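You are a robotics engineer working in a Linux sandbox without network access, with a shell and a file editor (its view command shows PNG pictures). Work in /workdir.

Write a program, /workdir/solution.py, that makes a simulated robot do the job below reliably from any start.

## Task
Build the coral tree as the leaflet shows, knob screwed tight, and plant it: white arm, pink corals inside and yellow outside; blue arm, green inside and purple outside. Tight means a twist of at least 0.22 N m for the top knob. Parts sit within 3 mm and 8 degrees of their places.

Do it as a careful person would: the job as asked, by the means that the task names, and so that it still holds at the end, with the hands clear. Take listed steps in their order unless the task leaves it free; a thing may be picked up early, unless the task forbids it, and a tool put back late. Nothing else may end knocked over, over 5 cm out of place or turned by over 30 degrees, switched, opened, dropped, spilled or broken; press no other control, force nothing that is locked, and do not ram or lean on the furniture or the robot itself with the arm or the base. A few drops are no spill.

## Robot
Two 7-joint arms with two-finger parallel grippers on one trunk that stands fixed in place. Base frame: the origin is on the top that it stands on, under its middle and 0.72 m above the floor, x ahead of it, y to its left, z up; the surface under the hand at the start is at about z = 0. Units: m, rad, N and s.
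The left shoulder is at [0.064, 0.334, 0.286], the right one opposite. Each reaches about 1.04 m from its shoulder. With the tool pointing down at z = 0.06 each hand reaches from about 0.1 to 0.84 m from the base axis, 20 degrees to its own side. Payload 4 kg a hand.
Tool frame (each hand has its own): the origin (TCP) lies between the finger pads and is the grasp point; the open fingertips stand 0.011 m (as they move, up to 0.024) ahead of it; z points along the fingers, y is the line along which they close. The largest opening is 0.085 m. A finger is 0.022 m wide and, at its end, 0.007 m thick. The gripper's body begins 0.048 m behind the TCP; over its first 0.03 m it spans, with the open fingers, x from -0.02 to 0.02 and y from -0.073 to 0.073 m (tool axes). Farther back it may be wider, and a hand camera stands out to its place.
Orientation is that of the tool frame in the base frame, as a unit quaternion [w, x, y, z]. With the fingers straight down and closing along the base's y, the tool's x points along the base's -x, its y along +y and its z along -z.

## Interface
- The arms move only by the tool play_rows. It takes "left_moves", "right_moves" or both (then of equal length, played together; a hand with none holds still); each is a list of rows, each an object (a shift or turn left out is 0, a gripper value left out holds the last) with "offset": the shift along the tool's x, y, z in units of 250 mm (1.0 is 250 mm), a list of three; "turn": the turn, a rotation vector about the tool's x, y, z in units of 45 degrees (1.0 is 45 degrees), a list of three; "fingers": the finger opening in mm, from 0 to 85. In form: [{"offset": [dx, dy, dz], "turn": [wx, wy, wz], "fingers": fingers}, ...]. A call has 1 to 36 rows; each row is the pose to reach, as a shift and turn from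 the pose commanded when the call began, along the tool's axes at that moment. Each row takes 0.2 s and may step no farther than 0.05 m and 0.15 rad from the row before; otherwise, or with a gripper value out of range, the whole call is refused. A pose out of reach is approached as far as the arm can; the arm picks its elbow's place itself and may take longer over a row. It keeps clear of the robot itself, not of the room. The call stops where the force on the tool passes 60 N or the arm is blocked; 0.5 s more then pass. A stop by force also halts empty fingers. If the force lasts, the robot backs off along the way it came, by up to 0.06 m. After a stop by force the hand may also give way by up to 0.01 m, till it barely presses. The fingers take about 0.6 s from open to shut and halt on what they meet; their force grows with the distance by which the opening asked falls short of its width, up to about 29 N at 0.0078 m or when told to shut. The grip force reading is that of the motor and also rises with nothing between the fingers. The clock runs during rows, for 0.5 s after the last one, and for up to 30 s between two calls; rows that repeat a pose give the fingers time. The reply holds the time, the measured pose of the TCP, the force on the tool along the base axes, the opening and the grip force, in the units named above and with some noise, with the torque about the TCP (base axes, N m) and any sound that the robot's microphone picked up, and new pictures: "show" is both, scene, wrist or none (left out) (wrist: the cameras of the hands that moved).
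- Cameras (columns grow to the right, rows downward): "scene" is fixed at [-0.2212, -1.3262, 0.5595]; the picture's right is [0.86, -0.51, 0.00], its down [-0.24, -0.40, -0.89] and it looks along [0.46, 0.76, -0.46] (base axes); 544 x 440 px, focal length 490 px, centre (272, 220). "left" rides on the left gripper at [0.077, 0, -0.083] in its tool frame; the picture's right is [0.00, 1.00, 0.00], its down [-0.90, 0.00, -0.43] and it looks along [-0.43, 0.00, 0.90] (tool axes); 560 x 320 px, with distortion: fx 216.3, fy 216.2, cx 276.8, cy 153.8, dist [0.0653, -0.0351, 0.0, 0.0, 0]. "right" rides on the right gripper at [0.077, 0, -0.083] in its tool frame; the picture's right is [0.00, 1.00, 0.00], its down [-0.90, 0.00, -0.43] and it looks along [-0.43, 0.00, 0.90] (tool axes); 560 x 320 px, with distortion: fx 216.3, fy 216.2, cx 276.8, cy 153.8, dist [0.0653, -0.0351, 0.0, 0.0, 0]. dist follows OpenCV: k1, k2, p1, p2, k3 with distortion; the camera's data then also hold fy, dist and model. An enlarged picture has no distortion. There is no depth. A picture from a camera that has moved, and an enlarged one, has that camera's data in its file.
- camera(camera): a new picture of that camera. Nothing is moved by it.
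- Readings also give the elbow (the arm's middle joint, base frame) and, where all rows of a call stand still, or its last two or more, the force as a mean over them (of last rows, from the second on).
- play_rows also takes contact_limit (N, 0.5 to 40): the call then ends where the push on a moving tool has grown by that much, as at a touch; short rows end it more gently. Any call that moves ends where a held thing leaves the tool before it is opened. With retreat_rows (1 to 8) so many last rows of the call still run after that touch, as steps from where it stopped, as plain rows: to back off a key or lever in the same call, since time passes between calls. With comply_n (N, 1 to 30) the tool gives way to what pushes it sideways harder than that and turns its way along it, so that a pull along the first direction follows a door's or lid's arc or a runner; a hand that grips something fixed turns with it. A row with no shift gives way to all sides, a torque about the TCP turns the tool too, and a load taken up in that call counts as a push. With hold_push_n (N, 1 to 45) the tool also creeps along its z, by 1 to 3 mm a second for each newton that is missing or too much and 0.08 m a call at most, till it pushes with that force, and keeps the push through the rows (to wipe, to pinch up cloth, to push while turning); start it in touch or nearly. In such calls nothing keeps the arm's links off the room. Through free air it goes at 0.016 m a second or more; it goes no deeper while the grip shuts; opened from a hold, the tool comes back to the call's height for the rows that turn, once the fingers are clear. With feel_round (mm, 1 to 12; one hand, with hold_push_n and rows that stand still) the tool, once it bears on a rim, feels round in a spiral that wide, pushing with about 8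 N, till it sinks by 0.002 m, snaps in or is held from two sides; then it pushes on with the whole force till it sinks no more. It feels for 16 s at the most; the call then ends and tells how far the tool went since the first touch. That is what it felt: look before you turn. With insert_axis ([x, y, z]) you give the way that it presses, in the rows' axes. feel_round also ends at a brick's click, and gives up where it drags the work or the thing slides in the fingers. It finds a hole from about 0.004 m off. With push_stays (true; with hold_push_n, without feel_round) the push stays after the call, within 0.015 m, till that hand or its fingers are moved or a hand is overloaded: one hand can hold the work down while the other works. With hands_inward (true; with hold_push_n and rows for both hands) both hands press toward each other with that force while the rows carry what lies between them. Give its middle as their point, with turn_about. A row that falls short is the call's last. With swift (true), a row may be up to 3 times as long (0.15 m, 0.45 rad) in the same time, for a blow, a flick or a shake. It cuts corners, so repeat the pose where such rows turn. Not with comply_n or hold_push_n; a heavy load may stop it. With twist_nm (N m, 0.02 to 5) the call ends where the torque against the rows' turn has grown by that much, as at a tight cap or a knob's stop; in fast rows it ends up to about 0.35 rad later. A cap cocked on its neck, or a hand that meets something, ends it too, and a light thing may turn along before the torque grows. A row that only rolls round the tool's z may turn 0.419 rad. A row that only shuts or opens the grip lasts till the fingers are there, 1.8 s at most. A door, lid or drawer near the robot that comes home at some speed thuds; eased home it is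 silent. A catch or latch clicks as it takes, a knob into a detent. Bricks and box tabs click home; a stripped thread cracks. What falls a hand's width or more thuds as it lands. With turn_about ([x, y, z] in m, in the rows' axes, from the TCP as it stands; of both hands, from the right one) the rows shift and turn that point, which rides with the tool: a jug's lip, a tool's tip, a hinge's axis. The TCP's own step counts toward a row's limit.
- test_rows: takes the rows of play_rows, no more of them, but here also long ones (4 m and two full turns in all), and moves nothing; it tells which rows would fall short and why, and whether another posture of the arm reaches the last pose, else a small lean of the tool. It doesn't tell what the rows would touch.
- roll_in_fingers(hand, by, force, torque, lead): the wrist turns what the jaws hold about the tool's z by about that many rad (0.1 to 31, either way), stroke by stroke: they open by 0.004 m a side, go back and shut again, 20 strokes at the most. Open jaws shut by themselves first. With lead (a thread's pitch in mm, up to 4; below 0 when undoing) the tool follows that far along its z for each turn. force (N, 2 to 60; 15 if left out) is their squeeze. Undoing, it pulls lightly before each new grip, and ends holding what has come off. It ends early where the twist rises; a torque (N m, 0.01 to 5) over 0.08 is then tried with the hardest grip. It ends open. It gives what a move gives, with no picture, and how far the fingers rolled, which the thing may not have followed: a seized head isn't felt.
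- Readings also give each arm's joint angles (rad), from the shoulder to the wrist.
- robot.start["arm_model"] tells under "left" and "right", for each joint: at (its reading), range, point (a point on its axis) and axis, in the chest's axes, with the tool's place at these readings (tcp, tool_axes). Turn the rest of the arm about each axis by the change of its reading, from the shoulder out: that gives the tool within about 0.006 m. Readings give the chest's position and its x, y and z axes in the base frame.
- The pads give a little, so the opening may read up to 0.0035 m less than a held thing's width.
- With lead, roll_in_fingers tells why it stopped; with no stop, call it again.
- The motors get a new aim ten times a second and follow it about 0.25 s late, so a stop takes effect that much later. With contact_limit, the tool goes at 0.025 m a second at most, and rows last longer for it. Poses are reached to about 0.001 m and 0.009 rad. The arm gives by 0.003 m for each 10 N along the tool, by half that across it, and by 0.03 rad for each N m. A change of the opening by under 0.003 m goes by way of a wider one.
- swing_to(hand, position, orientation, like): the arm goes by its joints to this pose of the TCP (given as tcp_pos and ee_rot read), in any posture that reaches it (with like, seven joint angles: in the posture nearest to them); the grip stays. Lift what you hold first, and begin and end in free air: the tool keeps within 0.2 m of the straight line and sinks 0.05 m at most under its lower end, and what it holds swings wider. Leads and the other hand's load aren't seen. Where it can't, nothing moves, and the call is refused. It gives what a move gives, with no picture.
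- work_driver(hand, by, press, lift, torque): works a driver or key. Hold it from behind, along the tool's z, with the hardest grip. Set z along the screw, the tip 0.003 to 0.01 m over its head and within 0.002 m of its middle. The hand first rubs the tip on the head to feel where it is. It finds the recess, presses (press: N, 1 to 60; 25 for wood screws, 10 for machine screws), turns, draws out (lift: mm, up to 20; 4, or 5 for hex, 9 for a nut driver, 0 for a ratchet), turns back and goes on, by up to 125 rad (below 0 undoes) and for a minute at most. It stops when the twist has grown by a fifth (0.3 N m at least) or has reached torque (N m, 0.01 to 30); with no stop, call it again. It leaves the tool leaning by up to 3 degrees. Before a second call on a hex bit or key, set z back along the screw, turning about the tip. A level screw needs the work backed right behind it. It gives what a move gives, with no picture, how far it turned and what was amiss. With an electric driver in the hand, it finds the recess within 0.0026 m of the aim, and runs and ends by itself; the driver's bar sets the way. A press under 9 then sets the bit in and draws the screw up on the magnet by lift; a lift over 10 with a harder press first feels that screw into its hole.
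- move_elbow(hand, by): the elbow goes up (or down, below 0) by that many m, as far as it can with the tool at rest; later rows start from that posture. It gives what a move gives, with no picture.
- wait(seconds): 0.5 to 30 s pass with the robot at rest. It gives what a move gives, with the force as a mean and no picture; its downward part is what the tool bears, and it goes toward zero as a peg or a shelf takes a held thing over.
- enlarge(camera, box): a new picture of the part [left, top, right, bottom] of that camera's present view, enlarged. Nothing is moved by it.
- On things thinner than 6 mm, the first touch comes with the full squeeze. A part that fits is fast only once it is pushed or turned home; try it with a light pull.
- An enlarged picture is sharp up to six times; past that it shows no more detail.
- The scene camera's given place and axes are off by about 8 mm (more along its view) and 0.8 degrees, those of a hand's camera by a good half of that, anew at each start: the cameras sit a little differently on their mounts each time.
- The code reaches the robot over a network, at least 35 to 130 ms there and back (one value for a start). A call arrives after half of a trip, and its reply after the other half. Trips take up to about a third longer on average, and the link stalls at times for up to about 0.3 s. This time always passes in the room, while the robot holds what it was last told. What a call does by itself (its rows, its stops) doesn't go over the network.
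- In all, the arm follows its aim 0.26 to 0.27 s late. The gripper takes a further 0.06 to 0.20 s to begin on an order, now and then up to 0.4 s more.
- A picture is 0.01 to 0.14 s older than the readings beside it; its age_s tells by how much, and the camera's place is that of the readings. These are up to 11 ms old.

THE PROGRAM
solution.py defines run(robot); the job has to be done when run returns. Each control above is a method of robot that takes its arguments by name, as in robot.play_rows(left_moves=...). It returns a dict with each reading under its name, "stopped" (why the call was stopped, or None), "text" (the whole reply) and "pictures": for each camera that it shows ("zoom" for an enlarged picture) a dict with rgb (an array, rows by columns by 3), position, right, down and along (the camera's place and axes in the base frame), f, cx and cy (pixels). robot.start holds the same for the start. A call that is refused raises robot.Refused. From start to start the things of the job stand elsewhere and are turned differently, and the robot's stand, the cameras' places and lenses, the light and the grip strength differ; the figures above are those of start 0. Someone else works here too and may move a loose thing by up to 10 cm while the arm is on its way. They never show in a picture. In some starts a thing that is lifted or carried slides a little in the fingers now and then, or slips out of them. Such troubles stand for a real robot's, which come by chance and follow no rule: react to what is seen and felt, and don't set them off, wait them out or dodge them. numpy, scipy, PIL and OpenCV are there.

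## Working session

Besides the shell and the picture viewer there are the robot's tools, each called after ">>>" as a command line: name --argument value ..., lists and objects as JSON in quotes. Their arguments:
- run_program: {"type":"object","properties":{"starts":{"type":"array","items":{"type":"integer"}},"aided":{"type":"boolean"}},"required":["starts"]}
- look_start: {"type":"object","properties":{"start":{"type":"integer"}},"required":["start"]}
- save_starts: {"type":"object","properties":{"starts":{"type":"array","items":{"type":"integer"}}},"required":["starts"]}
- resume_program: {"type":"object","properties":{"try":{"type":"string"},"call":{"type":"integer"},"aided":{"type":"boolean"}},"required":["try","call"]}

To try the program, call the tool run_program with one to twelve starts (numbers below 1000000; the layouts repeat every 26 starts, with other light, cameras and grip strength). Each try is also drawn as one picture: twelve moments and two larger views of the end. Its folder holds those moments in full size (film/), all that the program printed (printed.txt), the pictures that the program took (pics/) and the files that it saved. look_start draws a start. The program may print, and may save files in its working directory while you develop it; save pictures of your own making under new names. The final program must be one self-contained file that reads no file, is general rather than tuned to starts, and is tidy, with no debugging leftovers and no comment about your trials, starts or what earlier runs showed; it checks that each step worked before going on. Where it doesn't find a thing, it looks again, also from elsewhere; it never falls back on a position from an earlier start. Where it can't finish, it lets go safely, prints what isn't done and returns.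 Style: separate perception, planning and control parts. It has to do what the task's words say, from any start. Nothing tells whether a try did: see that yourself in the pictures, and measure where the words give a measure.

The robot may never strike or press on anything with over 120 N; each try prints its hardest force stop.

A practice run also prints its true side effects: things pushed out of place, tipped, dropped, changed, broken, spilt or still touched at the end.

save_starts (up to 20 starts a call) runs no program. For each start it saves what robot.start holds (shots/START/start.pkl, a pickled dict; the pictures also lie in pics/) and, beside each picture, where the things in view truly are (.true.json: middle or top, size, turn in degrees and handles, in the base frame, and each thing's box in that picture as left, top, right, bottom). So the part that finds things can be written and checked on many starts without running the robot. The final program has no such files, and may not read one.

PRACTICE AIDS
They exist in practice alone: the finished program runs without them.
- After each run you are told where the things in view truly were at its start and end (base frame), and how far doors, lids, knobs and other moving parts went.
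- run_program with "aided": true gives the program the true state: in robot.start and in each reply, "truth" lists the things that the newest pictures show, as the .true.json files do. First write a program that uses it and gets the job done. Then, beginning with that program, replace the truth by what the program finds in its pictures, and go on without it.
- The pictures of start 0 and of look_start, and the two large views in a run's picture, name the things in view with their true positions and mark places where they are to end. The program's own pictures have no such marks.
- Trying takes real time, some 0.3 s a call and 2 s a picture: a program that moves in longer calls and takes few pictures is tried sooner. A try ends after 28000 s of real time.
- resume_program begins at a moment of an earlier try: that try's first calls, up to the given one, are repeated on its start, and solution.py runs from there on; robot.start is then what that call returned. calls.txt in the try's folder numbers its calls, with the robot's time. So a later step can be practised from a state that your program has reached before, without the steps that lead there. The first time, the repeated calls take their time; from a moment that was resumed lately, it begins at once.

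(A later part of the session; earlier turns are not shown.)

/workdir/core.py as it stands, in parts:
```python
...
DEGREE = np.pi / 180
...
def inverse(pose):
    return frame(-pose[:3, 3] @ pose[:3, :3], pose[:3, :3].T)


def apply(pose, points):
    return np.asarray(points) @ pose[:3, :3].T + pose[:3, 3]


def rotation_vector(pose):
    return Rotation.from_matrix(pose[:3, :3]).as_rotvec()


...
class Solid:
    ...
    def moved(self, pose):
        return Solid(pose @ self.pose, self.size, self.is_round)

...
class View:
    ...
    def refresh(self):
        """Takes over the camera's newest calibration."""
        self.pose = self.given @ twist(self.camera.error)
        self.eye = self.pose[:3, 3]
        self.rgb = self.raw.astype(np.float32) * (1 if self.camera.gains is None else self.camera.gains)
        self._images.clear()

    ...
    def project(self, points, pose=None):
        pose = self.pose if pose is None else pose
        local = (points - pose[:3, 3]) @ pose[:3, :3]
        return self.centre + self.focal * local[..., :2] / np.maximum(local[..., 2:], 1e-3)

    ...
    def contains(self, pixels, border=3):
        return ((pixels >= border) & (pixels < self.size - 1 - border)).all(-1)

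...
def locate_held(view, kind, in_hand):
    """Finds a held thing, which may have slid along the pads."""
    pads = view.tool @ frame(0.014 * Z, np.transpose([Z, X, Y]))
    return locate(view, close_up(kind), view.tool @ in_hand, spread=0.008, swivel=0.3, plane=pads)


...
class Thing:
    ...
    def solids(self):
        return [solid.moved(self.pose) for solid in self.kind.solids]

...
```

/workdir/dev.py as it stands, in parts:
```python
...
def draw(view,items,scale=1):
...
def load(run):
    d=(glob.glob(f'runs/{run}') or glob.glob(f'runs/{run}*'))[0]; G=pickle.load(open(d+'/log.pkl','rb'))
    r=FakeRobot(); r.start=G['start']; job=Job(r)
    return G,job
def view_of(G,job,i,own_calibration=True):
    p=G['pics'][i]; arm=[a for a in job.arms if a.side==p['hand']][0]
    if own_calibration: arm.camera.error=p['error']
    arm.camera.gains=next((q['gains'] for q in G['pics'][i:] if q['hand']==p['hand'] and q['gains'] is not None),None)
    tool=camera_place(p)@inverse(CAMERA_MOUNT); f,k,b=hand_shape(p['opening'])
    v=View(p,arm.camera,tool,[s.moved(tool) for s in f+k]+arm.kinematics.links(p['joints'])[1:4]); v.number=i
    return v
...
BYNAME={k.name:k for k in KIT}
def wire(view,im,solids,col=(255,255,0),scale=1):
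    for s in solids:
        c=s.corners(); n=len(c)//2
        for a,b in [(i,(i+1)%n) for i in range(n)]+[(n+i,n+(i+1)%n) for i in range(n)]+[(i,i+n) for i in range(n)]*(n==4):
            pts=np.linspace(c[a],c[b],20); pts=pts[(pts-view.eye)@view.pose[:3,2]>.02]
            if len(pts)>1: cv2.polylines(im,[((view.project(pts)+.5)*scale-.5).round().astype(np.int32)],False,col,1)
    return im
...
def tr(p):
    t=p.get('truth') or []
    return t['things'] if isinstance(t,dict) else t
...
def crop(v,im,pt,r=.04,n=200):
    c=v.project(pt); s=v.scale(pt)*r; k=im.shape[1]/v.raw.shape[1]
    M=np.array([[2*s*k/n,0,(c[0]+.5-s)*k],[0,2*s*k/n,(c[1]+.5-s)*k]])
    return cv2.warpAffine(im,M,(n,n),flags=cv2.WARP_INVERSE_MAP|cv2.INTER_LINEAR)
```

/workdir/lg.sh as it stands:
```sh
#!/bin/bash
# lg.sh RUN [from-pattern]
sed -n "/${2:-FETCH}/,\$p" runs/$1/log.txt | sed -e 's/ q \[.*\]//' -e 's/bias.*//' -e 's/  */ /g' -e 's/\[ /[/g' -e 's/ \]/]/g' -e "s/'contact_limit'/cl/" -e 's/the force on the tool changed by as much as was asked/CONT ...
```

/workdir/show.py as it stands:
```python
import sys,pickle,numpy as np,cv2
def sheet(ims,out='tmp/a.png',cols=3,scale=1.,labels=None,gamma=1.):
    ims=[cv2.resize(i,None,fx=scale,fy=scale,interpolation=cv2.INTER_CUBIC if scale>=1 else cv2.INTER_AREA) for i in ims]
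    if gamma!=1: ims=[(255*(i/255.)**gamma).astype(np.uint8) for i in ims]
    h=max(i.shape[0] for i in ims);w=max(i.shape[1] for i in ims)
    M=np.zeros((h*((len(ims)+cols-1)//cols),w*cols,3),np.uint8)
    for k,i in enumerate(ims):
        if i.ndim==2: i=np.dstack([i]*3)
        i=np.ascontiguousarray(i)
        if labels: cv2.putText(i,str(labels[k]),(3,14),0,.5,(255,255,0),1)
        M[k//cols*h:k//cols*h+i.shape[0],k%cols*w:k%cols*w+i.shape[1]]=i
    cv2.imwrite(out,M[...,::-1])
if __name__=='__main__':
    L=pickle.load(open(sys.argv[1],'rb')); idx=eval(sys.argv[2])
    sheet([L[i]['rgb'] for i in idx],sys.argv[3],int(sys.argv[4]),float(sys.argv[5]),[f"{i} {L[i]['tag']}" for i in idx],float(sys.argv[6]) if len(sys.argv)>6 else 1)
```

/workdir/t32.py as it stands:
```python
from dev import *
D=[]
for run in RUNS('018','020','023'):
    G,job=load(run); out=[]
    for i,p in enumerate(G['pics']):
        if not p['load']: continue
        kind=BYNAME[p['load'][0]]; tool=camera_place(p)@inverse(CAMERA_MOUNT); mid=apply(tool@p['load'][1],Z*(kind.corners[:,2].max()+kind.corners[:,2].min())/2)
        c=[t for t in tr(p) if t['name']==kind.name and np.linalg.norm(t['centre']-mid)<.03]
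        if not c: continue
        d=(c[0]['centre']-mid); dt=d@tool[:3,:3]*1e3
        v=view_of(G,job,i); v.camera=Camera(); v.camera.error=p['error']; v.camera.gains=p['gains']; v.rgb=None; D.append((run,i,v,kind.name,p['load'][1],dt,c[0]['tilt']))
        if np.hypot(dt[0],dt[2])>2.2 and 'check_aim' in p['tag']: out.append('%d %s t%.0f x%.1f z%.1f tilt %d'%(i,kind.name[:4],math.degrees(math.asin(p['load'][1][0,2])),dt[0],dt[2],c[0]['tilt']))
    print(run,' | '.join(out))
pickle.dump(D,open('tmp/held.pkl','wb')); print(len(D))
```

```bash
cd /workdir && cat > t33.py <<'EOF'
from dev import *
H=pickle.load(open('tmp/held.pkl','rb'))
ims=[];lab=[]
for run,i,v,n,ih,off,tilt in H:
    if n!=sys.argv[1]: continue
    v.refresh(); k=BYNAME[n]; im=cv2.resize(v.raw,None,fx=2,fy=2,interpolation=cv2.INTER_CUBIC)
    if len(sys.argv)>3: wire(v,im,[k.solids[0].moved(v.tool@ih)],(255,0,0),2)
    ims.append(crop(v,im,apply(v.tool@ih,k.middle),.045,190)); lab.append('%s/%d %s %s'%(run[9:],i,np.round(off[[0,2]]).astype(int),np.round(tilt)))
print(len(ims))
s=eval(sys.argv[2]); sheet(ims[s],'tmp/a.png',8,1,lab[s])
EOF
python t33.py "long collar" "slice(0,40)"
```

```text
90
```

View /workdir/tmp/a.png

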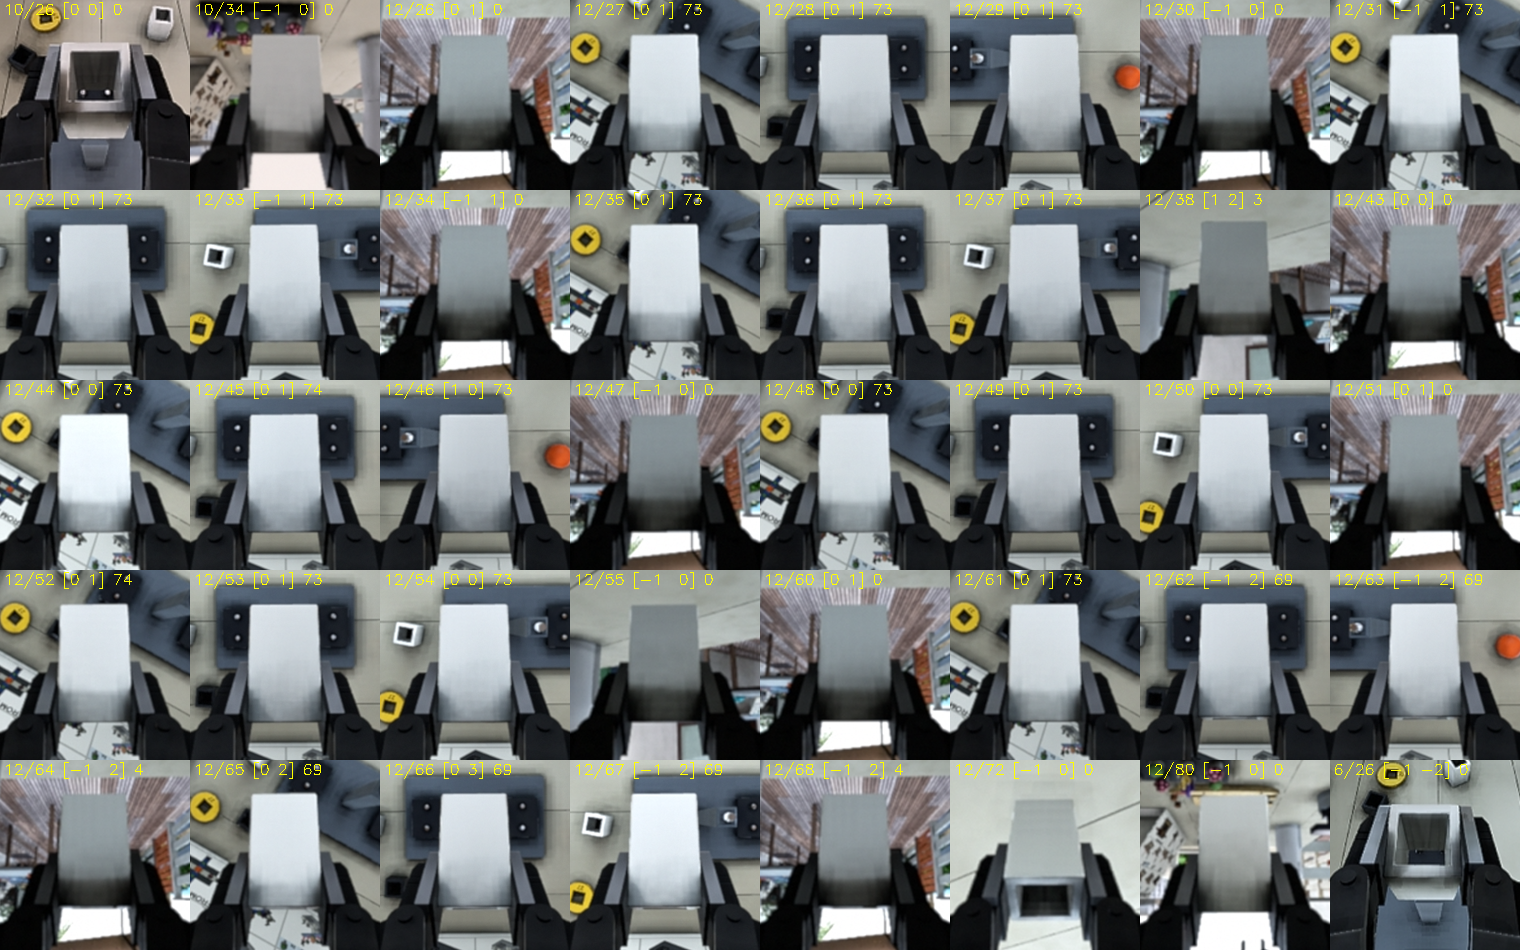

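```bash
cd /workdir && python t32.py; grep -h "FETCH long" runs/0{18,20,23}*/log.txt | awk '{print $5,$7, $NF-0, $(NF-4)}' | sort | uniq -c
```

```text
018_start10 
018_start12 
018_start6 
018_start9 
020_start11 54 pink t-12 x-2.3 z-1.1 tilt 1
020_start14 56 gree t-0 x-2.8 z-0.5 tilt 0 | 58 gree t-0 x-2.7 z0.2 tilt 0 | 60 purp t-0 x-2.6 z-0.7 tilt 0
020_start4 
020_start5 28 long t-48 x1.4 z3.4 tilt 3
020_start7 
020_start8 59 shor t22 x-4.4 z-1.9 tilt 0 | 88 gree t-30 x2.5 z1.5 tilt 0 | 91 purp t-12 x0.9 z-2.7 tilt 1
023_start13 63 gree t-30 x-3.3 z1.6 tilt 1 | 67 purp t-12 x3.0 z-0.8 tilt 1 | 71 purp t-22 x2.0 z-1.6 tilt 1
023_start15 14 ball t-12 x-2.7 z0.7 tilt 0
023_start16 36 long t-48 x-1.5 z6.8 tilt 9 | 37 long t-48 x-0.2 z6.2 tilt 6
023_start19 55 gree t-0 x-2.5 z-0.3 tilt 0 | 57 gree t0 x-2.9 z-0.5 tilt 0
023_start20 46 pink t-12 x-2.8 z0.0 tilt 1 | 50 yell t0 x2.3 z0.2 tilt 0 | 60 purp t0 x-2.4 z-0.3 tilt 0
023_start21 
289
      1 left -12 0 ]
      1 left -22 0 ]
      1 left 48 0 ]
      4 left 62 0 ]
      1 right -12 0 ]
      2 right -38 0 ]
     24 right -48 0 ]
      1 right 12 0 0.]
      2 right 12 0 ]
      7 right 48 0 ]
```

```bash
cd /workdir && cat > t34.py <<'EOF'
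from dev import *
H=pickle.load(open('tmp/held.pkl','rb'))
ims=[];lab=[];E=[]
for run,i,v,n,ih,off,tilt in H:
    if n!=sys.argv[1] or tilt>30: continue
    v.refresh(); k=BYNAME[n]
    s=locate_held(v,k,ih); m=inverse(v.tool)@s.pose
    d=(apply(m,k.middle)-apply(ih,k.middle))*1e3; r=rotation_vector(m@inverse(ih))[1]/DEGREE
    e=(d-off)@ih[:3,:3]; 
    print(run[2:],i,'t%.0f'%math.degrees(math.asin(ih[0,2])),'q%.2f s%.2f'%(s.quality,s.in_sight),'meas %.1f %.1f r%.1f'%(d[0],d[2],r),'true %.1f %.1f r%d'%(off[0],off[2],tilt))
    E.append((d[0]-off[0],d[2]-off[2],abs(r)-tilt))
    ims.append(crop(v,draw(v,[('',s)],2),apply(v.tool@ih,k.middle),.045,190)); lab.append('%s/%d'%(run[9:],i))
print(np.sqrt(np.mean(np.square(E),0)))
sheet(ims[:48],'tmp/a.png',8,1,lab)
EOF
python t34.py "long collar"
```

```text
8_start10 26 t62 q0.80 s0.54 meas -2.8 3.2 r-0.3 true 0.0 -0.4 r0
8_start10 34 t-48 q0.73 s0.69 meas -0.7 -0.6 r-3.3 true -1.4 0.3 r0
8_start12 26 t-48 q0.60 s0.69 meas -1.0 0.9 r-2.9 true -0.1 0.7 r0
8_start12 30 t-48 q0.60 s0.70 meas -0.7 0.2 r-2.1 true -1.2 0.2 r0
8_start12 34 t-48 q0.56 s0.69 meas -1.0 0.8 r-2.9 true -0.7 0.8 r0
8_start12 38 t-48 q0.64 s0.80 meas -0.4 4.3 r-3.0 true 0.5 1.7 r3
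8_start12 43 t-48 q0.45 s0.56 meas -3.6 -4.1 r14.5 true -0.2 0.1 r0
8_start12 47 t-48 q0.61 s0.69 meas -0.5 -0.2 r-2.9 true -0.6 0.5 r0
8_start12 51 t-48 q0.60 s0.69 meas -0.5 0.5 r-2.8 true -0.5 0.8 r0
8_start12 55 t-48 q0.60 s0.68 meas -1.2 1.5 r-5.8 true -0.5 -0.0 r0
8_start12 60 t-48 q0.51 s0.54 meas -7.4 -5.0 r1.0 true -0.4 0.6 r0
8_start12 64 t-48 q0.51 s0.55 meas -8.2 -6.6 r-6.5 true -1.0 2.2 r4
8_start12 68 t-48 q0.53 s0.67 meas -1.5 3.8 r-3.1 true -0.8 1.8 r4
8_start12 72 t-12 q0.37 s0.54 meas -0.4 0.3 r-0.7 true -0.6 0.2 r0
8_start12 80 t-48 q0.74 s0.68 meas 1.6 0.4 r4.8 true -0.5 -0.5 r0
8_start6 26 t62 q0.81 s0.55 meas -2.8 1.9 r0.0 true -0.8 -1.5 r0
8_start6 34 t-48 q0.51 s0.68 meas -1.0 1.0 r-2.2 true -0.6 1.4 r0
8_start6 38 t-48 q0.49 s0.66 meas -1.0 1.0 r-2.1 true -0.1 0.9 r0
8_start6 42 t-48 q0.56 s0.68 meas -1.1 1.5 r-1.9 true -0.8 0.6 r0
8_start6 46 t-48 q0.92 s0.67 meas -0.4 1.0 r3.3 true -1.0 1.2 r0
8_start6 51 t48 q0.46 s0.62 meas 0.5 0.8 r1.0 true 0.5 0.0 r0
8_start9 21 t-48 q0.79 s0.66 meas -0.7 0.4 r1.0 true 0.2 0.3 r0
8_start9 29 t48 q0.70 s0.60 meas 0.0 -0.0 r0.5 true 0.4 -0.7 r0
0_start11 23 t-22 q0.81 s0.59 meas -2.3 3.2 r18.7 true 0.3 -0.7 r0
0_start11 26 t62 q0.67 s0.44 meas -2.9 3.0 r-0.5 true 0.0 -0.6 r0
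0_start11 34 t-12 q0.57 s0.55 meas -1.8 3.1 r-0.1 true -0.7 -0.4 r0
0_start11 37 t48 q0.58 s0.62 meas 2.7 8.0 r15.9 true -0.4 -0.7 r1
0_start14 20 t62 q0.82 s0.55 meas -2.5 4.7 r4.3 true -0.0 -0.9 r0
0_start14 28 t-48 q0.75 s0.69 meas -0.6 -0.9 r-3.1 true 0.4 -0.1 r0
0_start4 21 t-48 q0.74 s0.69 meas -1.1 -0.1 r-4.2 true -0.4 0.7 r0
0_start5 28 t-48 q0.80 s0.72 meas 0.7 2.6 r-5.8 true 1.4 3.4 r3
0_start7 18 t-48 q0.56 s0.68 meas -0.8 0.6 r-0.6 true -0.3 0.3 r0
0_start7 22 t12 q0.52 s0.48 meas -0.5 0.4 r-1.0 true -0.0 0.1 r0
0_start8 16 t12 q0.58 s0.54 meas -1.0 2.1 r-0.1 true 0.5 -0.0 r0
0_start8 21 t-48 q0.45 s0.66 meas 3.0 -3.4 r14.8 true -0.8 0.7 r0
0_start8 41 t12 q0.64 s0.53 meas -0.9 0.3 r-0.6 true -0.1 -0.6 r0
0_start8 44 t48 q0.65 s0.63 meas -1.2 -1.3 r-4.8 true 0.1 -0.3 r0
0_start8 48 t48 q0.55 s0.62 meas -1.4 -2.0 r-6.1 true -0.0 0.3 r0
0_start8 52 t-48 q0.52 s0.69 meas -1.2 1.3 r-0.8 true -1.2 1.1 r0
3_start13 26 t-48 q0.66 s0.65 meas 0.5 0.3 r-5.8 true -0.3 0.2 r0
3_start13 32 t-48 q0.63 s0.65 meas 0.6 0.7 r-7.2 true -0.6 0.6 r0
3_start16 33 t-48 q0.31 s0.61 meas 0.8 -0.3 r12.1 true -0.5 0.3 r0
3_start16 36 t-48 q0.58 s0.63 meas -1.8 6.7 r-9.0 true -1.5 6.8 r9
3_start16 37 t-48 q0.75 s0.62 meas -1.6 5.8 r0.9 true -0.2 6.2 r6
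3_start19 17 t-48 q0.55 s0.61 meas 2.4 1.3 r16.2 true -0.3 -0.4 r1
3_start19 26 t-38 q0.77 s0.69 meas -1.0 0.8 r3.8 true 0.1 0.2 r0
3_start19 29 t48 q0.60 s0.69 meas -0.5 0.8 r0.1 true 0.3 0.3 r0
3_start20 20 t-48 q0.90 s0.66 meas -0.4 -1.0 r-5.4 true 1.0 -1.0 r0
3_start20 26 t-48 q0.67 s0.64 meas 0.3 -0.5 r-1.0 true -0.6 0.3 r0
3_start21 20 t-48 q0.45 s0.63 meas -0.9 1.6 r1.6 true -0.8 -0.1 r0
3_start21 23 t-48 q0.29 s0.60 meas -1.6 1.1 r8.7 true -1.3 0.5 r0
3_start21 26 t-38 q0.74 s0.68 meas -1.3 1.8 r3.1 true -1.3 0.4 r0
3_start21 32 t-48 q0.61 s0.59 meas -2.9 -0.4 r-0.4 true -0.3 0.1 r0
[2.01 2.6  5.96]
```

```bash
cd /workdir && ./lg.sh 023_start16 "pic 33 " 190 | head -75
```

```text
 370.6 pic 33 attempt/deliver/check_aim 
 370.6 seen stand sight1 q 0.00 sight 0.21 col 0.00 d [0.5 0. 0.] tool [0.33 -0. -0.37] rot [3.78 -0.02 3.4]
 376.1 swing #154 r [422.7 -581.9 321.3] yaw 59.8 lean 175.3 err [-0.3 -0.1 -0.3] F [0. -0.4 0.1] M [-0.02 0. 0.03] op 29.7 
 377.9 play 2 #155 r [423. -582.6 282.3] yaw 60.0 lean 175.0 err [-0. -0.8 0.6] F [-0.1 0.3 -0.7] M [0.03 0.02 0.02] op 29.7 
 377.9 pic 34 eview/inspect/glance/look_at 
 389.8 swing #157 r [308.3 -491.4 327.8] yaw -120.0 lean 154.9 err [0.4 0.1 0.3] F [-0.7 0.3 0.5] M [0. 0.02 -0.02] op 29.7 
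 389.8 pic 35 eview/inspect/glance/look_at 
 389.8 seen stand sight2 q 0.84 sight 0.97 col 0.90 d [0.43 0.04 0.] tool [0.25 0.35 0.02] rot [-0. 0. 0.04]
 389.8 seen number tag sight2 q 0.88 sight 1.00 col 0.66 d [0.27 0.12 0.] tool [0.24 0.18 0.02] rot [0.03 -0. -0.37]
 389.8 seen long collar sight1 q 0.83 sight 0.76 col 0.99 d [-0.24 0.12 0.] tool [0.02 0.26 0.01] rot [-0.1 0. 0.21]
 389.8 seen short collar sight2 q 0.52 sight 1.00 col 0.00 d [0.13 0.26 0.] tool [0.29 -0.02 0.03] rot [-0.07 0. 0.76]
 389.8 reviewed [('stand', '[290.9 -521.6 0.] yaw 89.5'), ('blue arm', '[211.9 -797.1 0.] yaw 176.5'), ('white arm', '[340.6 -886.3 0.] yaw 172.4'), ('tray', '[274.3 -185.7 0.] yaw -6.3')]
 397.9 swing #159 r [302.8 -521.7 267.2] yaw -0.7 lean 131.9 err [-0.2 -0.1 1.] F [0.2 0.4 -0.7] M [0.02 -0.01 -0.01] op 29.7 
 397.9 pic 36 attempt/deliver/check_aim 
 397.9 seen stand sight1 q 0.00 sight 0.23 col 0.00 d [0.01 0.53 0.] tool [0. -0.53 -0.] rot [6.94 -0.02 6.23]
 399.1 play 2 #161 r [303.2 -521.7 266.7] yaw -0.8 lean 132.0 err [0.2 -0.1 0.5] F [-0.1 0.4 0.] M [-0.03 -0.03 0.02] op 29.7 
 400.7 play 5 {cl: 8} #162 r [303.5 -521.7 243.8] yaw -0.7 lean 131.9 err [0.5 -0.1 0.6] F [-0.1 0.1 -0.5] M [0.01 -0.01 0.01] op 29.7 
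 402.9 play 19 {cl: 8} #163 r [303.8 -522.1 234.5] yaw -0.8 lean 132.0 err [0.8 -0.5 0.] F [0.3 0.3 1.1] M [-0.01 0.01 0.02] op 29.7 stopped in row 8 (right hand): CONTACT; the commanded pos
 408.5 text: ['the right tool went since the first touch: [0.0026, 0.0013, -0.0166]']
 408.5 play 2 {'hold_push_n': 8, 'feel_round': 4} #164 r [306.4 -520.6 218.] yaw -0.8 lean 131.8 err [0. 0. 0.] F [0.5 -1. 0.9] M [0.01 -0.01 0.] op 29.7 stopped in row 2 (right hand): it sa
 409.8 play 7 {cl: 8} #165 r [306.7 -520.5 218.] yaw -0.8 lean 131.9 err [0.3 0.1 0.] F [0.5 -0.4 1.7] M [0.02 -0.04 -0.02] op 29.7 stopped in row 3 (right hand): CONTACT; the commanded pose
 418.8 text: ['the right tool went since the first touch: [0.004, -0.0018, -0.016]']
 418.8 play 2 {'hold_push_n': 8, 'feel_round': 4} #166 r [310.7 -522.4 201.6] yaw 0.3 lean 131.9 err [0. 0. 0.] F [-0.3 0.1 1.2] M [0.01 -0.09 -0.07] op 29.7 stopped in row 2 (right hand): i
 419.9 play 27 {cl: 8} #167 r [310.6 -522.5 200.9] yaw 0.3 lean 132.1 err [-0.1 -0.1 -0.] F [-1.1 -0.5 -1.1] M [0.01 -0.17 0.03] op 29.7 stopped in row 2 (right hand): CONTACT; the commanded
 437.5 text: ['the right tool went since the first touch: [-0.0018, 0.0017, -0.0063]']
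 437.5 play 2 {'hold_push_n': 8, 'feel_round': 4} #168 r [309. -520.5 194.6] yaw 4.1 lean 132.5 err [0. 0. 0.] F [-2.5 -3.6 8.] M [-0.2 -0.13 0.22] op 29.7 the arm fell short
 439.5 play 3 #169 r [309.9 -518.8 211.6] yaw 4.4 lean 132.4 err [0.9 1.7 -3.] F [2.5 -0.9 -0.7] M [-0.04 -0.09 0.] op 29.7 
 440.7 play 3 #170 r [309.1 -518.6 262.5] yaw 4.7 lean 132.1 err [0.1 1.9 -3.7] F [-0.1 -0.3 -0.5] M [-0.02 0.01 -0.02] op 29.7 
 440.7 !! deliver Mishap('the long collar does not go into its place')
 442.1 play 2 #171 r [309.8 -517.7 299.4] yaw 5.4 lean 131.9 err [0.7 0.9 -3.1] F [-0.4 -0.3 -0.3] M [0. -0.02 0.01] op 29.7 
 446.4 swing #172 r [130.9 -632.8 145.7] yaw -135.4 lean 131.7 err [-0.5 0.4 -0.5] F [0.4 0.2 -0.2] M [-0.01 0.03 -0.03] op 29.7 
 447.6 play 3 #173 r [130.9 -633.8 104.9] yaw -135.2 lean 131.8 err [-0.5 -0.6 -1.3] F [0.2 -0.3 -0.2] M [-0.04 0.04 0.03] op 29.7 
 447.6 pic 37 set_aside/deliver/check_aim 
 448.8 play 2 #175 r [131. -633.4 106.7] yaw -135.1 lean 132.0 err [-0.5 -0.1 0.5] F [-0.9 0.4 0.2] M [-0.02 0.02 0.] op 29.7 
 451.4 play 10 {cl: 8} #176 r [131.3 -633. 57.2] yaw -135.0 lean 131.8 err [-0.2 0.3 -1.] F [0.3 0.5 0.5] M [-0.01 -0.03 -0.03] op 29.7 
 453.3 play 6 {cl: 8} #177 r [131.5 -633.2 51.8] yaw -135.1 lean 131.9 err [0. 0.1 0.] F [0.4 -0.2 0.6] M [0.03 -0.02 0.03] op 29.7 stopped in row 6 (right hand): CONTACT; the commanded pose
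 454.9 play 1 #178 r [131.5 -633.2 51.8] yaw -135.1 lean 131.9 err [0. 0.1 0.] F [-0.1 0.8 -0.5] M [-0.03 0. -0.01] op 41.7 
 456.3 play 4 #179 r [130.9 -633.2 72.2] yaw -135.1 lean 131.9 err [-0.6 0.1 0.4] F [-0.3 -0.5 0.5] M [0.01 0. 0.03] op 41.7 
 457.7 play 4 #180 r [131.8 -633. 131.6] yaw -135.1 lean 131.9 err [0.3 0.3 -0.2] F [0.6 -0.1 -0.5] M [-0.01 0.01 0.01] op 41.7 
 466.8 swing #181 r [109.2 -642.5 192.7] yaw 29.8 lean 154.8 err [-0.6 -0.4 0.2] F [0.3 0.2 -0.3] M [0. -0.02 0.01] op 41.7 
 466.8 pic 38 eview/inspect/glance/look_at 
 481.2 swing #183 r [169.9 -607.2 192.3] yaw -149.9 lean 155.1 err [-0.3 0.1 -0.2] F [-0.4 0.7 -0.3] M [-0.02 0.01 0.03] op 41.7 
 481.2 pic 39 eview/inspect/glance/look_at 
 481.2 seen long collar sight2 q 0.98 sight 1.00 col 0.99 d [4.52 4.58 0.] tool [5.61 -1.73 2.64] rot [0.07 -0. -0.16]
 481.2 seen long collar sight2 q 0.91 sight 1.00 col 1.00 d [-0.1 -0.35 0.] tool [-0.24 0.26 -0.11] rot [0.07 -0. -0.16]
 481.2 reviewed [('stand', '[290.9 -521.6 0.] yaw 89.5'), ('blue arm', '[211.9 -797.1 0.] yaw 176.5'), ('white arm', '[340.6 -886.3 0.] yaw 172.4'), ('tray', '[274.3 -185.7 0.] yaw -6.3')]
 481.2 FETCH long collar right tilt -48 off 12 gap 11 cost 1.75 (pick 0.35) from [144.5 -620.1 0.] yaw -134.8 lean 0.0 to [290.9 -521.6 12.] yaw -90.5 lean 0.0
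 482.6 play 1 #185 r [170.3 -607.2 192.8] yaw -150.0 lean 154.7 err [-0.3 0.2 -0.3] F [-0.2 0.5 -0.9] M [-0.04 -0.01 0.] op 51.7 
 488.8 swing #186 r [135.9 -628.7 125.9] yaw -134.9 lean 131.9 err [0.1 0.2 -0.1] F [0.6 0.3 0.1] M [0.01 0.01 -0.01] op 51.7 
 488.8 pic 40 attempt/_fetch/fetch 
 488.8 seen long collar sight1 q 0.94 sight 1.00 col 0.92 d [-0.42 -0.38 0.] tool [0.38 0.03 -0.42] rot [-0.21 -0. -0.19]
 489.9 play 2 #188 r [135.3 -629.2 125.7] yaw -134.4 lean 132.1 err [-0.2 0.2 -0.3] F [0.2 0.5 -0.1] M [0.02 0.02 -0.02] op 51.7 
 493.9 play 17 {cl: 5} #189 r [134.6 -629.4 45.9] yaw -134.4 lean 132.0 err [-0.9 -0. -0.1] F [0.1 -0.3 0.5] M [0. 0.02 -0.01] op 51.7 
 493.9 pic 41 attempt/_fetch/fetch 
 493.9 seen long collar is_at_hand q 0.68 sight 0.92 col 0.36 d [2.13 2.22 0.] tool [-2.06 0.04 2.28] rot [-0.39 -0. -0.35]
 495.3 play 1 #191 r [135.3 -630.3 45.8] yaw -134.5 lean 132.2 err [-0.6 -0.5 -0.2] F [0.1 0. 0.5] M [-0.02 0. -0.04] op 29.8 
 496.7 play 4 #192 r [135.4 -629.8 65.1] yaw -134.5 lean 132.2 err [0. -0.4 -0.9] F [0.1 0.7 0.4] M [0.01 0. -0.03] op 29.8 
 497.9 LOST long collar
 499.3 play 1 #194 r [135.2 -630.1 125.1] yaw -134.5 lean 132.2 err [-0.2 -0.7 -0.9] F [0.8 0. 0.8] M [0.02 -0.02 -0.03] op 42.3 
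 499.3 DROP #194 r [135.2 -630.1 125.1] yaw -134.5 lean 132.2 err [-0.2 -0.7 -0.9] F [0.8 0. 0.8] M [0.02 -0.02 -0.03] op 42.3 None
 499.3 !! play Mishap('the long collar has slipped out of the fingers')
 499.3 !! fetch Mishap('the long collar has slipped out of the fingers')
 499.3 candidates long collar 0.0s []
 501.2 play 5 #195 r [134.7 -630.8 284.4] yaw -134.4 lean 132.2 err [-0.5 -0.7 -0.7] F [0.6 0.5 0.1] M [0.05 -0.02 0.] op 42.3 
 509.0 swing #196 r [109.6 -620.7 342.4] yaw -0.1 lean 155.0 err [0. 0. -0.1] F [-0.6 -0.2 -0.1] M [-0.01 0.01 -0.02] op 42.3 
 509.0 pic 42 unt/<genexpr>/glance/look_at 
 509.0 candidates long collar 2.9s []
 525.6 swing #198 r [155.2 -521.4 342.3] yaw 179.8 lean 155.0 err [0.3 0.2 -0.2] F [0.1 -0.3 1.] M [0.01 -0.01 -0.02] op 42.3 
 525.6 pic 43 unt/<genexpr>/glance/look_at 
 525.6 candidates long collar 3.0s [(0.37, '[-110.4 -284.1 0.] yaw 0.8'), (0.32, '[-135.5 -452.4 15.] yaw 98.8 ')]
 533.7 swing #200 r [-127.9 -314.9 272.] yaw 60.3 lean 155.0 err [-0.1 -0.6 -0.5] F [-0.3 0.4 0.4] M [0. 0. 0.] op 42.3 
 534.9 play 3 #201 r [-128. -312.9 194.] yaw 60.5 lean 154.9 err [-0.3 1.4 1.5] F [0.1 0.6 -0.9] M [0.02 0.02 0.] op 42.3 
 534.9 pic 44 hunt/inspect/glance/look_at 
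 536.7 play 4 #203 r [-129. -311.3 275.6] yaw 60.3 lean 155.1 err [-0.7 1.6 1.6] F [-1.1 -0.1 0.1] M [0.04 -0.01 0.01] op 42.3 
 553.9 swing #204 r [-110.8 -249.5 272.1] yaw -90.1 lean 155.1 err [-0.4 -0.2 -0.4] F [0.3 0.6 0.1] M [0.02 -0.02 -0.01] op 42.3 
```

View /workdir/tmp/a.png

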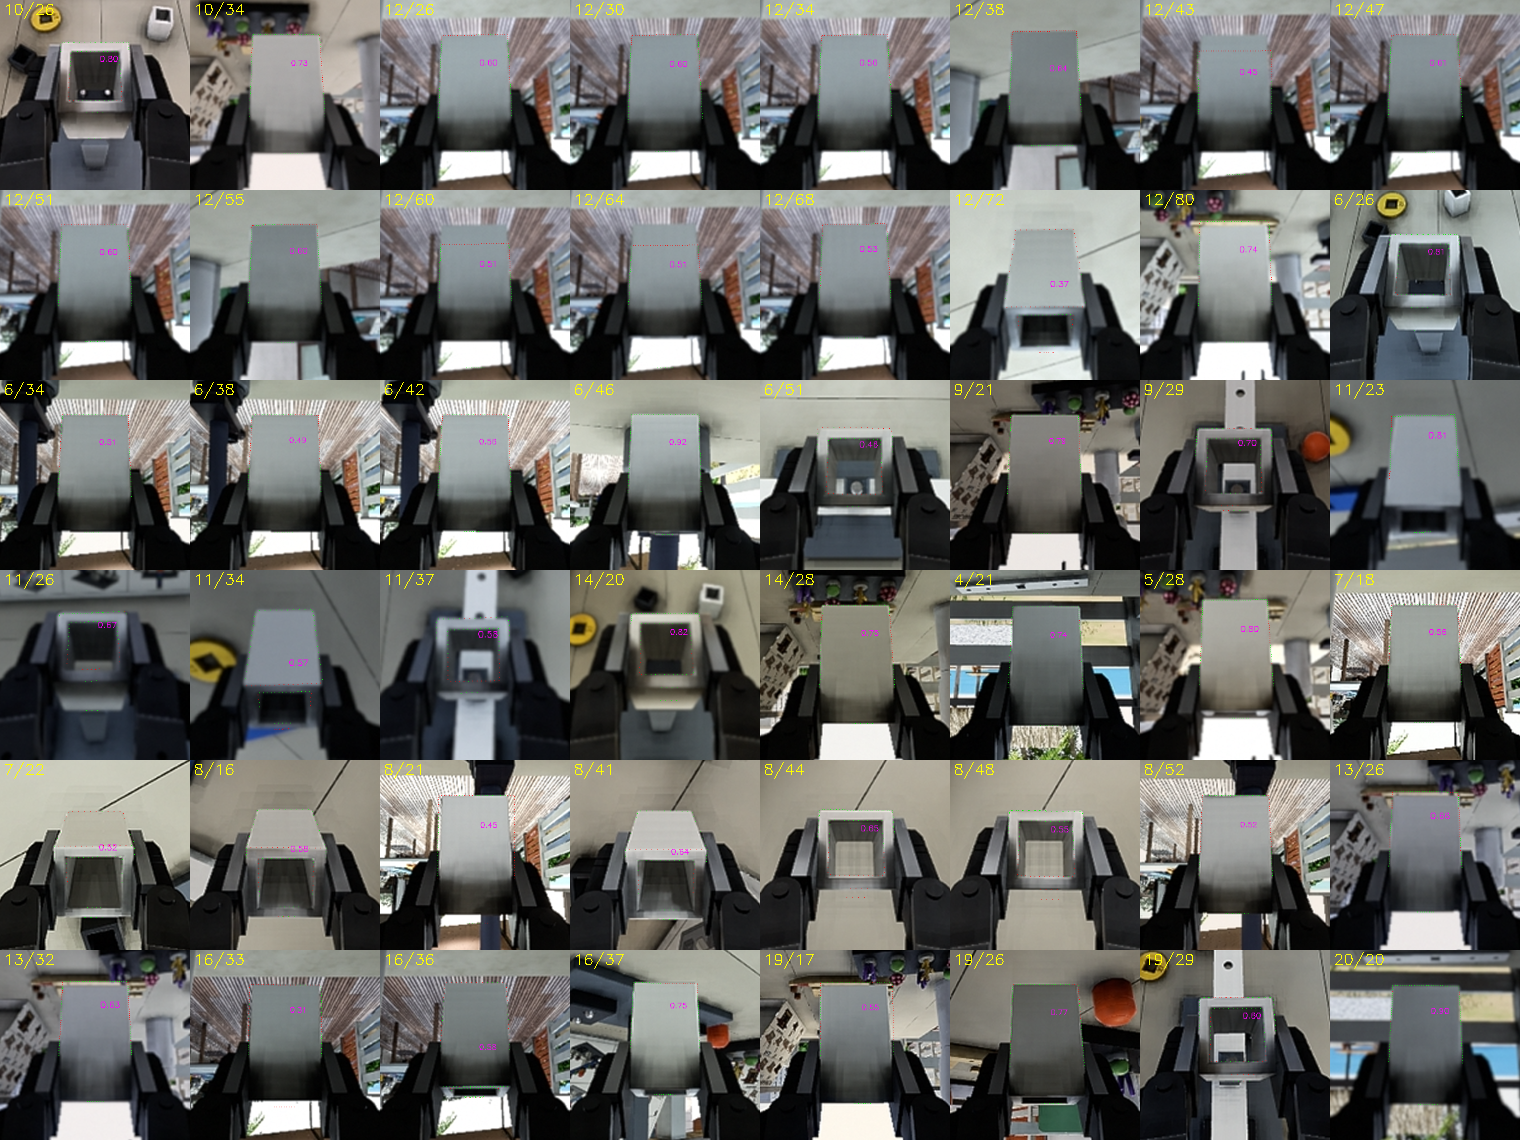

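```bash
cd /workdir && for r in runs/0{18,20,23}*; do echo "== $r: $(grep -E "FETCH|went since" $r/log.txt | awk '/FETCH/{n=$3" "$4; k=0} /went since/{sub(/.*touch: /,""); sub(/\x27.*/,""); printf "%s%s ", (k++? "+":" | " n), $0}')"; done | cut -c1-420; grep -h -A1 "deliver/check_aim" runs/0{18,20,23}*/log.txt | grep "seen stand" | awk '$6<0.45{print $8, $6}' | sort -n | awk '$1>0.1' | tr '\n' ';'
```

```text
== runs/018_start10:  | top knob[-0.0029, -0.0014, -0.0076]  | pink coral[-0.0031, 0.0021, -0.0178]  | pink coral[-0.0018, -0.0036, -0.0178]  | yellow coral[-0.0007, -0.0032, -0.0177]  | yellow coral[0.0013, -0.003, -0.0179]  | green coral[0.001, -0.0034, -0.0178]  | purple coral[0.0036, -0.0002, -0.0178] 
== runs/018_start12:  | long collar[0.0006, -0.0004, -0.0503]  | long collar[-0.0058, 0.0002, -0.0709]  | short collar[-0.0015, -0.0061, 0.0]  | pink coral[-0.0014, -0.0017, -0.0178]  | green coral[-0.0034, 0.0006, -0.0177] 
== runs/018_start6:  | green coral[0.0061, 0.0019, -0.0002]  | purple coral[-0.0025, -0.0051, -0.0006] +[-0.0022, -0.0059, -0.0001] +[-0.0023, -0.0057, 0.0] +[0.0017, -0.0038, -0.0174]  | purple coral[0.0036, -0.0006, -0.0179]  | purple coral[0.0055, -0.0015, -0.0008] +[0.0046, 0.0019, -0.0173] 
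== runs/018_start9:  | green coral[0.0022, 0.0015, -0.0177]  | purple coral[0.0047, -0.0016, -0.018]  | purple coral[0.0012, 0.0014, -0.0179] 
== runs/020_start11:  | ballast weight[-0.002, 0.0029, -0.021]  | long collar[-0.0045, -0.0006, -0.0803]  | yellow coral[0.0017, 0.0049, -0.0177]  | green coral[-0.0017, 0.0018, -0.018]  | purple coral[-0.0008, 0.0001, -0.0003] +[0.0011, -0.0022, -0.0174] 
== runs/020_start14:  | blue arm[-0.0025, -0.0002, -0.0431] 
== runs/020_start4: 
== runs/020_start5: 
== runs/020_start7: 
== runs/020_start8:  | short collar[-0.0051, -0.0009, -0.0309]  | green coral[-0.0018, -0.0009, -0.0179]  | green coral[-0.0034, -0.0011, -0.0179] 
== runs/023_start13:  | green coral[-0.0006, -0.0023, -0.0178]  | purple coral[-0.0042, 0.002, -0.0178]  | purple coral[0.0011, 0.0021, -0.0178] 
== runs/023_start15: 
== runs/023_start16:  | ballast weight[0.0002, -0.0004, -0.001]  | long collar[0.0026, 0.0013, -0.0166] +[0.004, -0.0018, -0.016] +[-0.0018, 0.0017, -0.0063] 
== runs/023_start19:  | green coral[-0.0029, 0.0, -0.0178] 
== runs/023_start20:  | top knob[-0.0016, 0.001, -0.0077]  | yellow coral[-0.0013, 0.0035, -0.0176] 
== runs/023_start21:  | pink coral[-0.0003, 0.0024, -0.0179] 
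0.21 0.00;0.21 0.00;0.21 0.00;0.21 0.42;0.23 0.00;0.37 0.32;
```

```bash
cd /workdir && cat t26.py; cat > t35.py <<'EOF'
from dev import *
G,job=load('023_start16'); ims=[];lab=[]
c=np.array([.116,-.653,.015])
for i in range(42,len(G['pics'])):
    v=view_of(G,job,i)
    if v.contains(v.project(c),20): ims.append(crop(v,v.raw,c,.05,190)); lab.append(str(i))
G,job=load('022')
for i,p in enumerate(G['pics']):
    for t in tr(p):
        if t['name'] in('long collar','short collar','top knob') and t['tilt']>45:
            v=view_of(G,job,i); c=t['centre']
            if v.contains(v.project(c),20) and len(ims)<40 and i%2: ims.append(crop(v,v.raw,c,.05,190)); lab.append('b%d'%i)
sheet(ims[:40],'tmp/a.png',8,1,lab)
EOF
python t35.py
```

```text
from dev import *
def fmt(r): return [(round(float(x.quality),2),P(x.pose)) for x in r[:3]]
for run in ('022_start0','022_start3'):
    G,job=load(run); L=G['pics']
    lines=[l for l in open(f'runs/{run}/log.txt') if 'TRUTH' in l]
    for i,l in zip([12,17,22,27,32]+list(range(36,65,4)),lines):
        t=eval(l.split('TRUTH')[1]); w=scene_at(G,job,i-1); vs=[view_of(G,job,j) for j in (i,i+1)]; sc=job.scene
        kind=sc.lost()[0].kind; t0=time.time()
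        print(run[-1],i,kind.name,t and (t['centre'],t['tilt']))
        print('   wide',fmt(sc.candidates([w],kind,True))); print('   close',fmt(sc.candidates(vs,kind,True)),'%.1fs'%(time.time()-t0))
```

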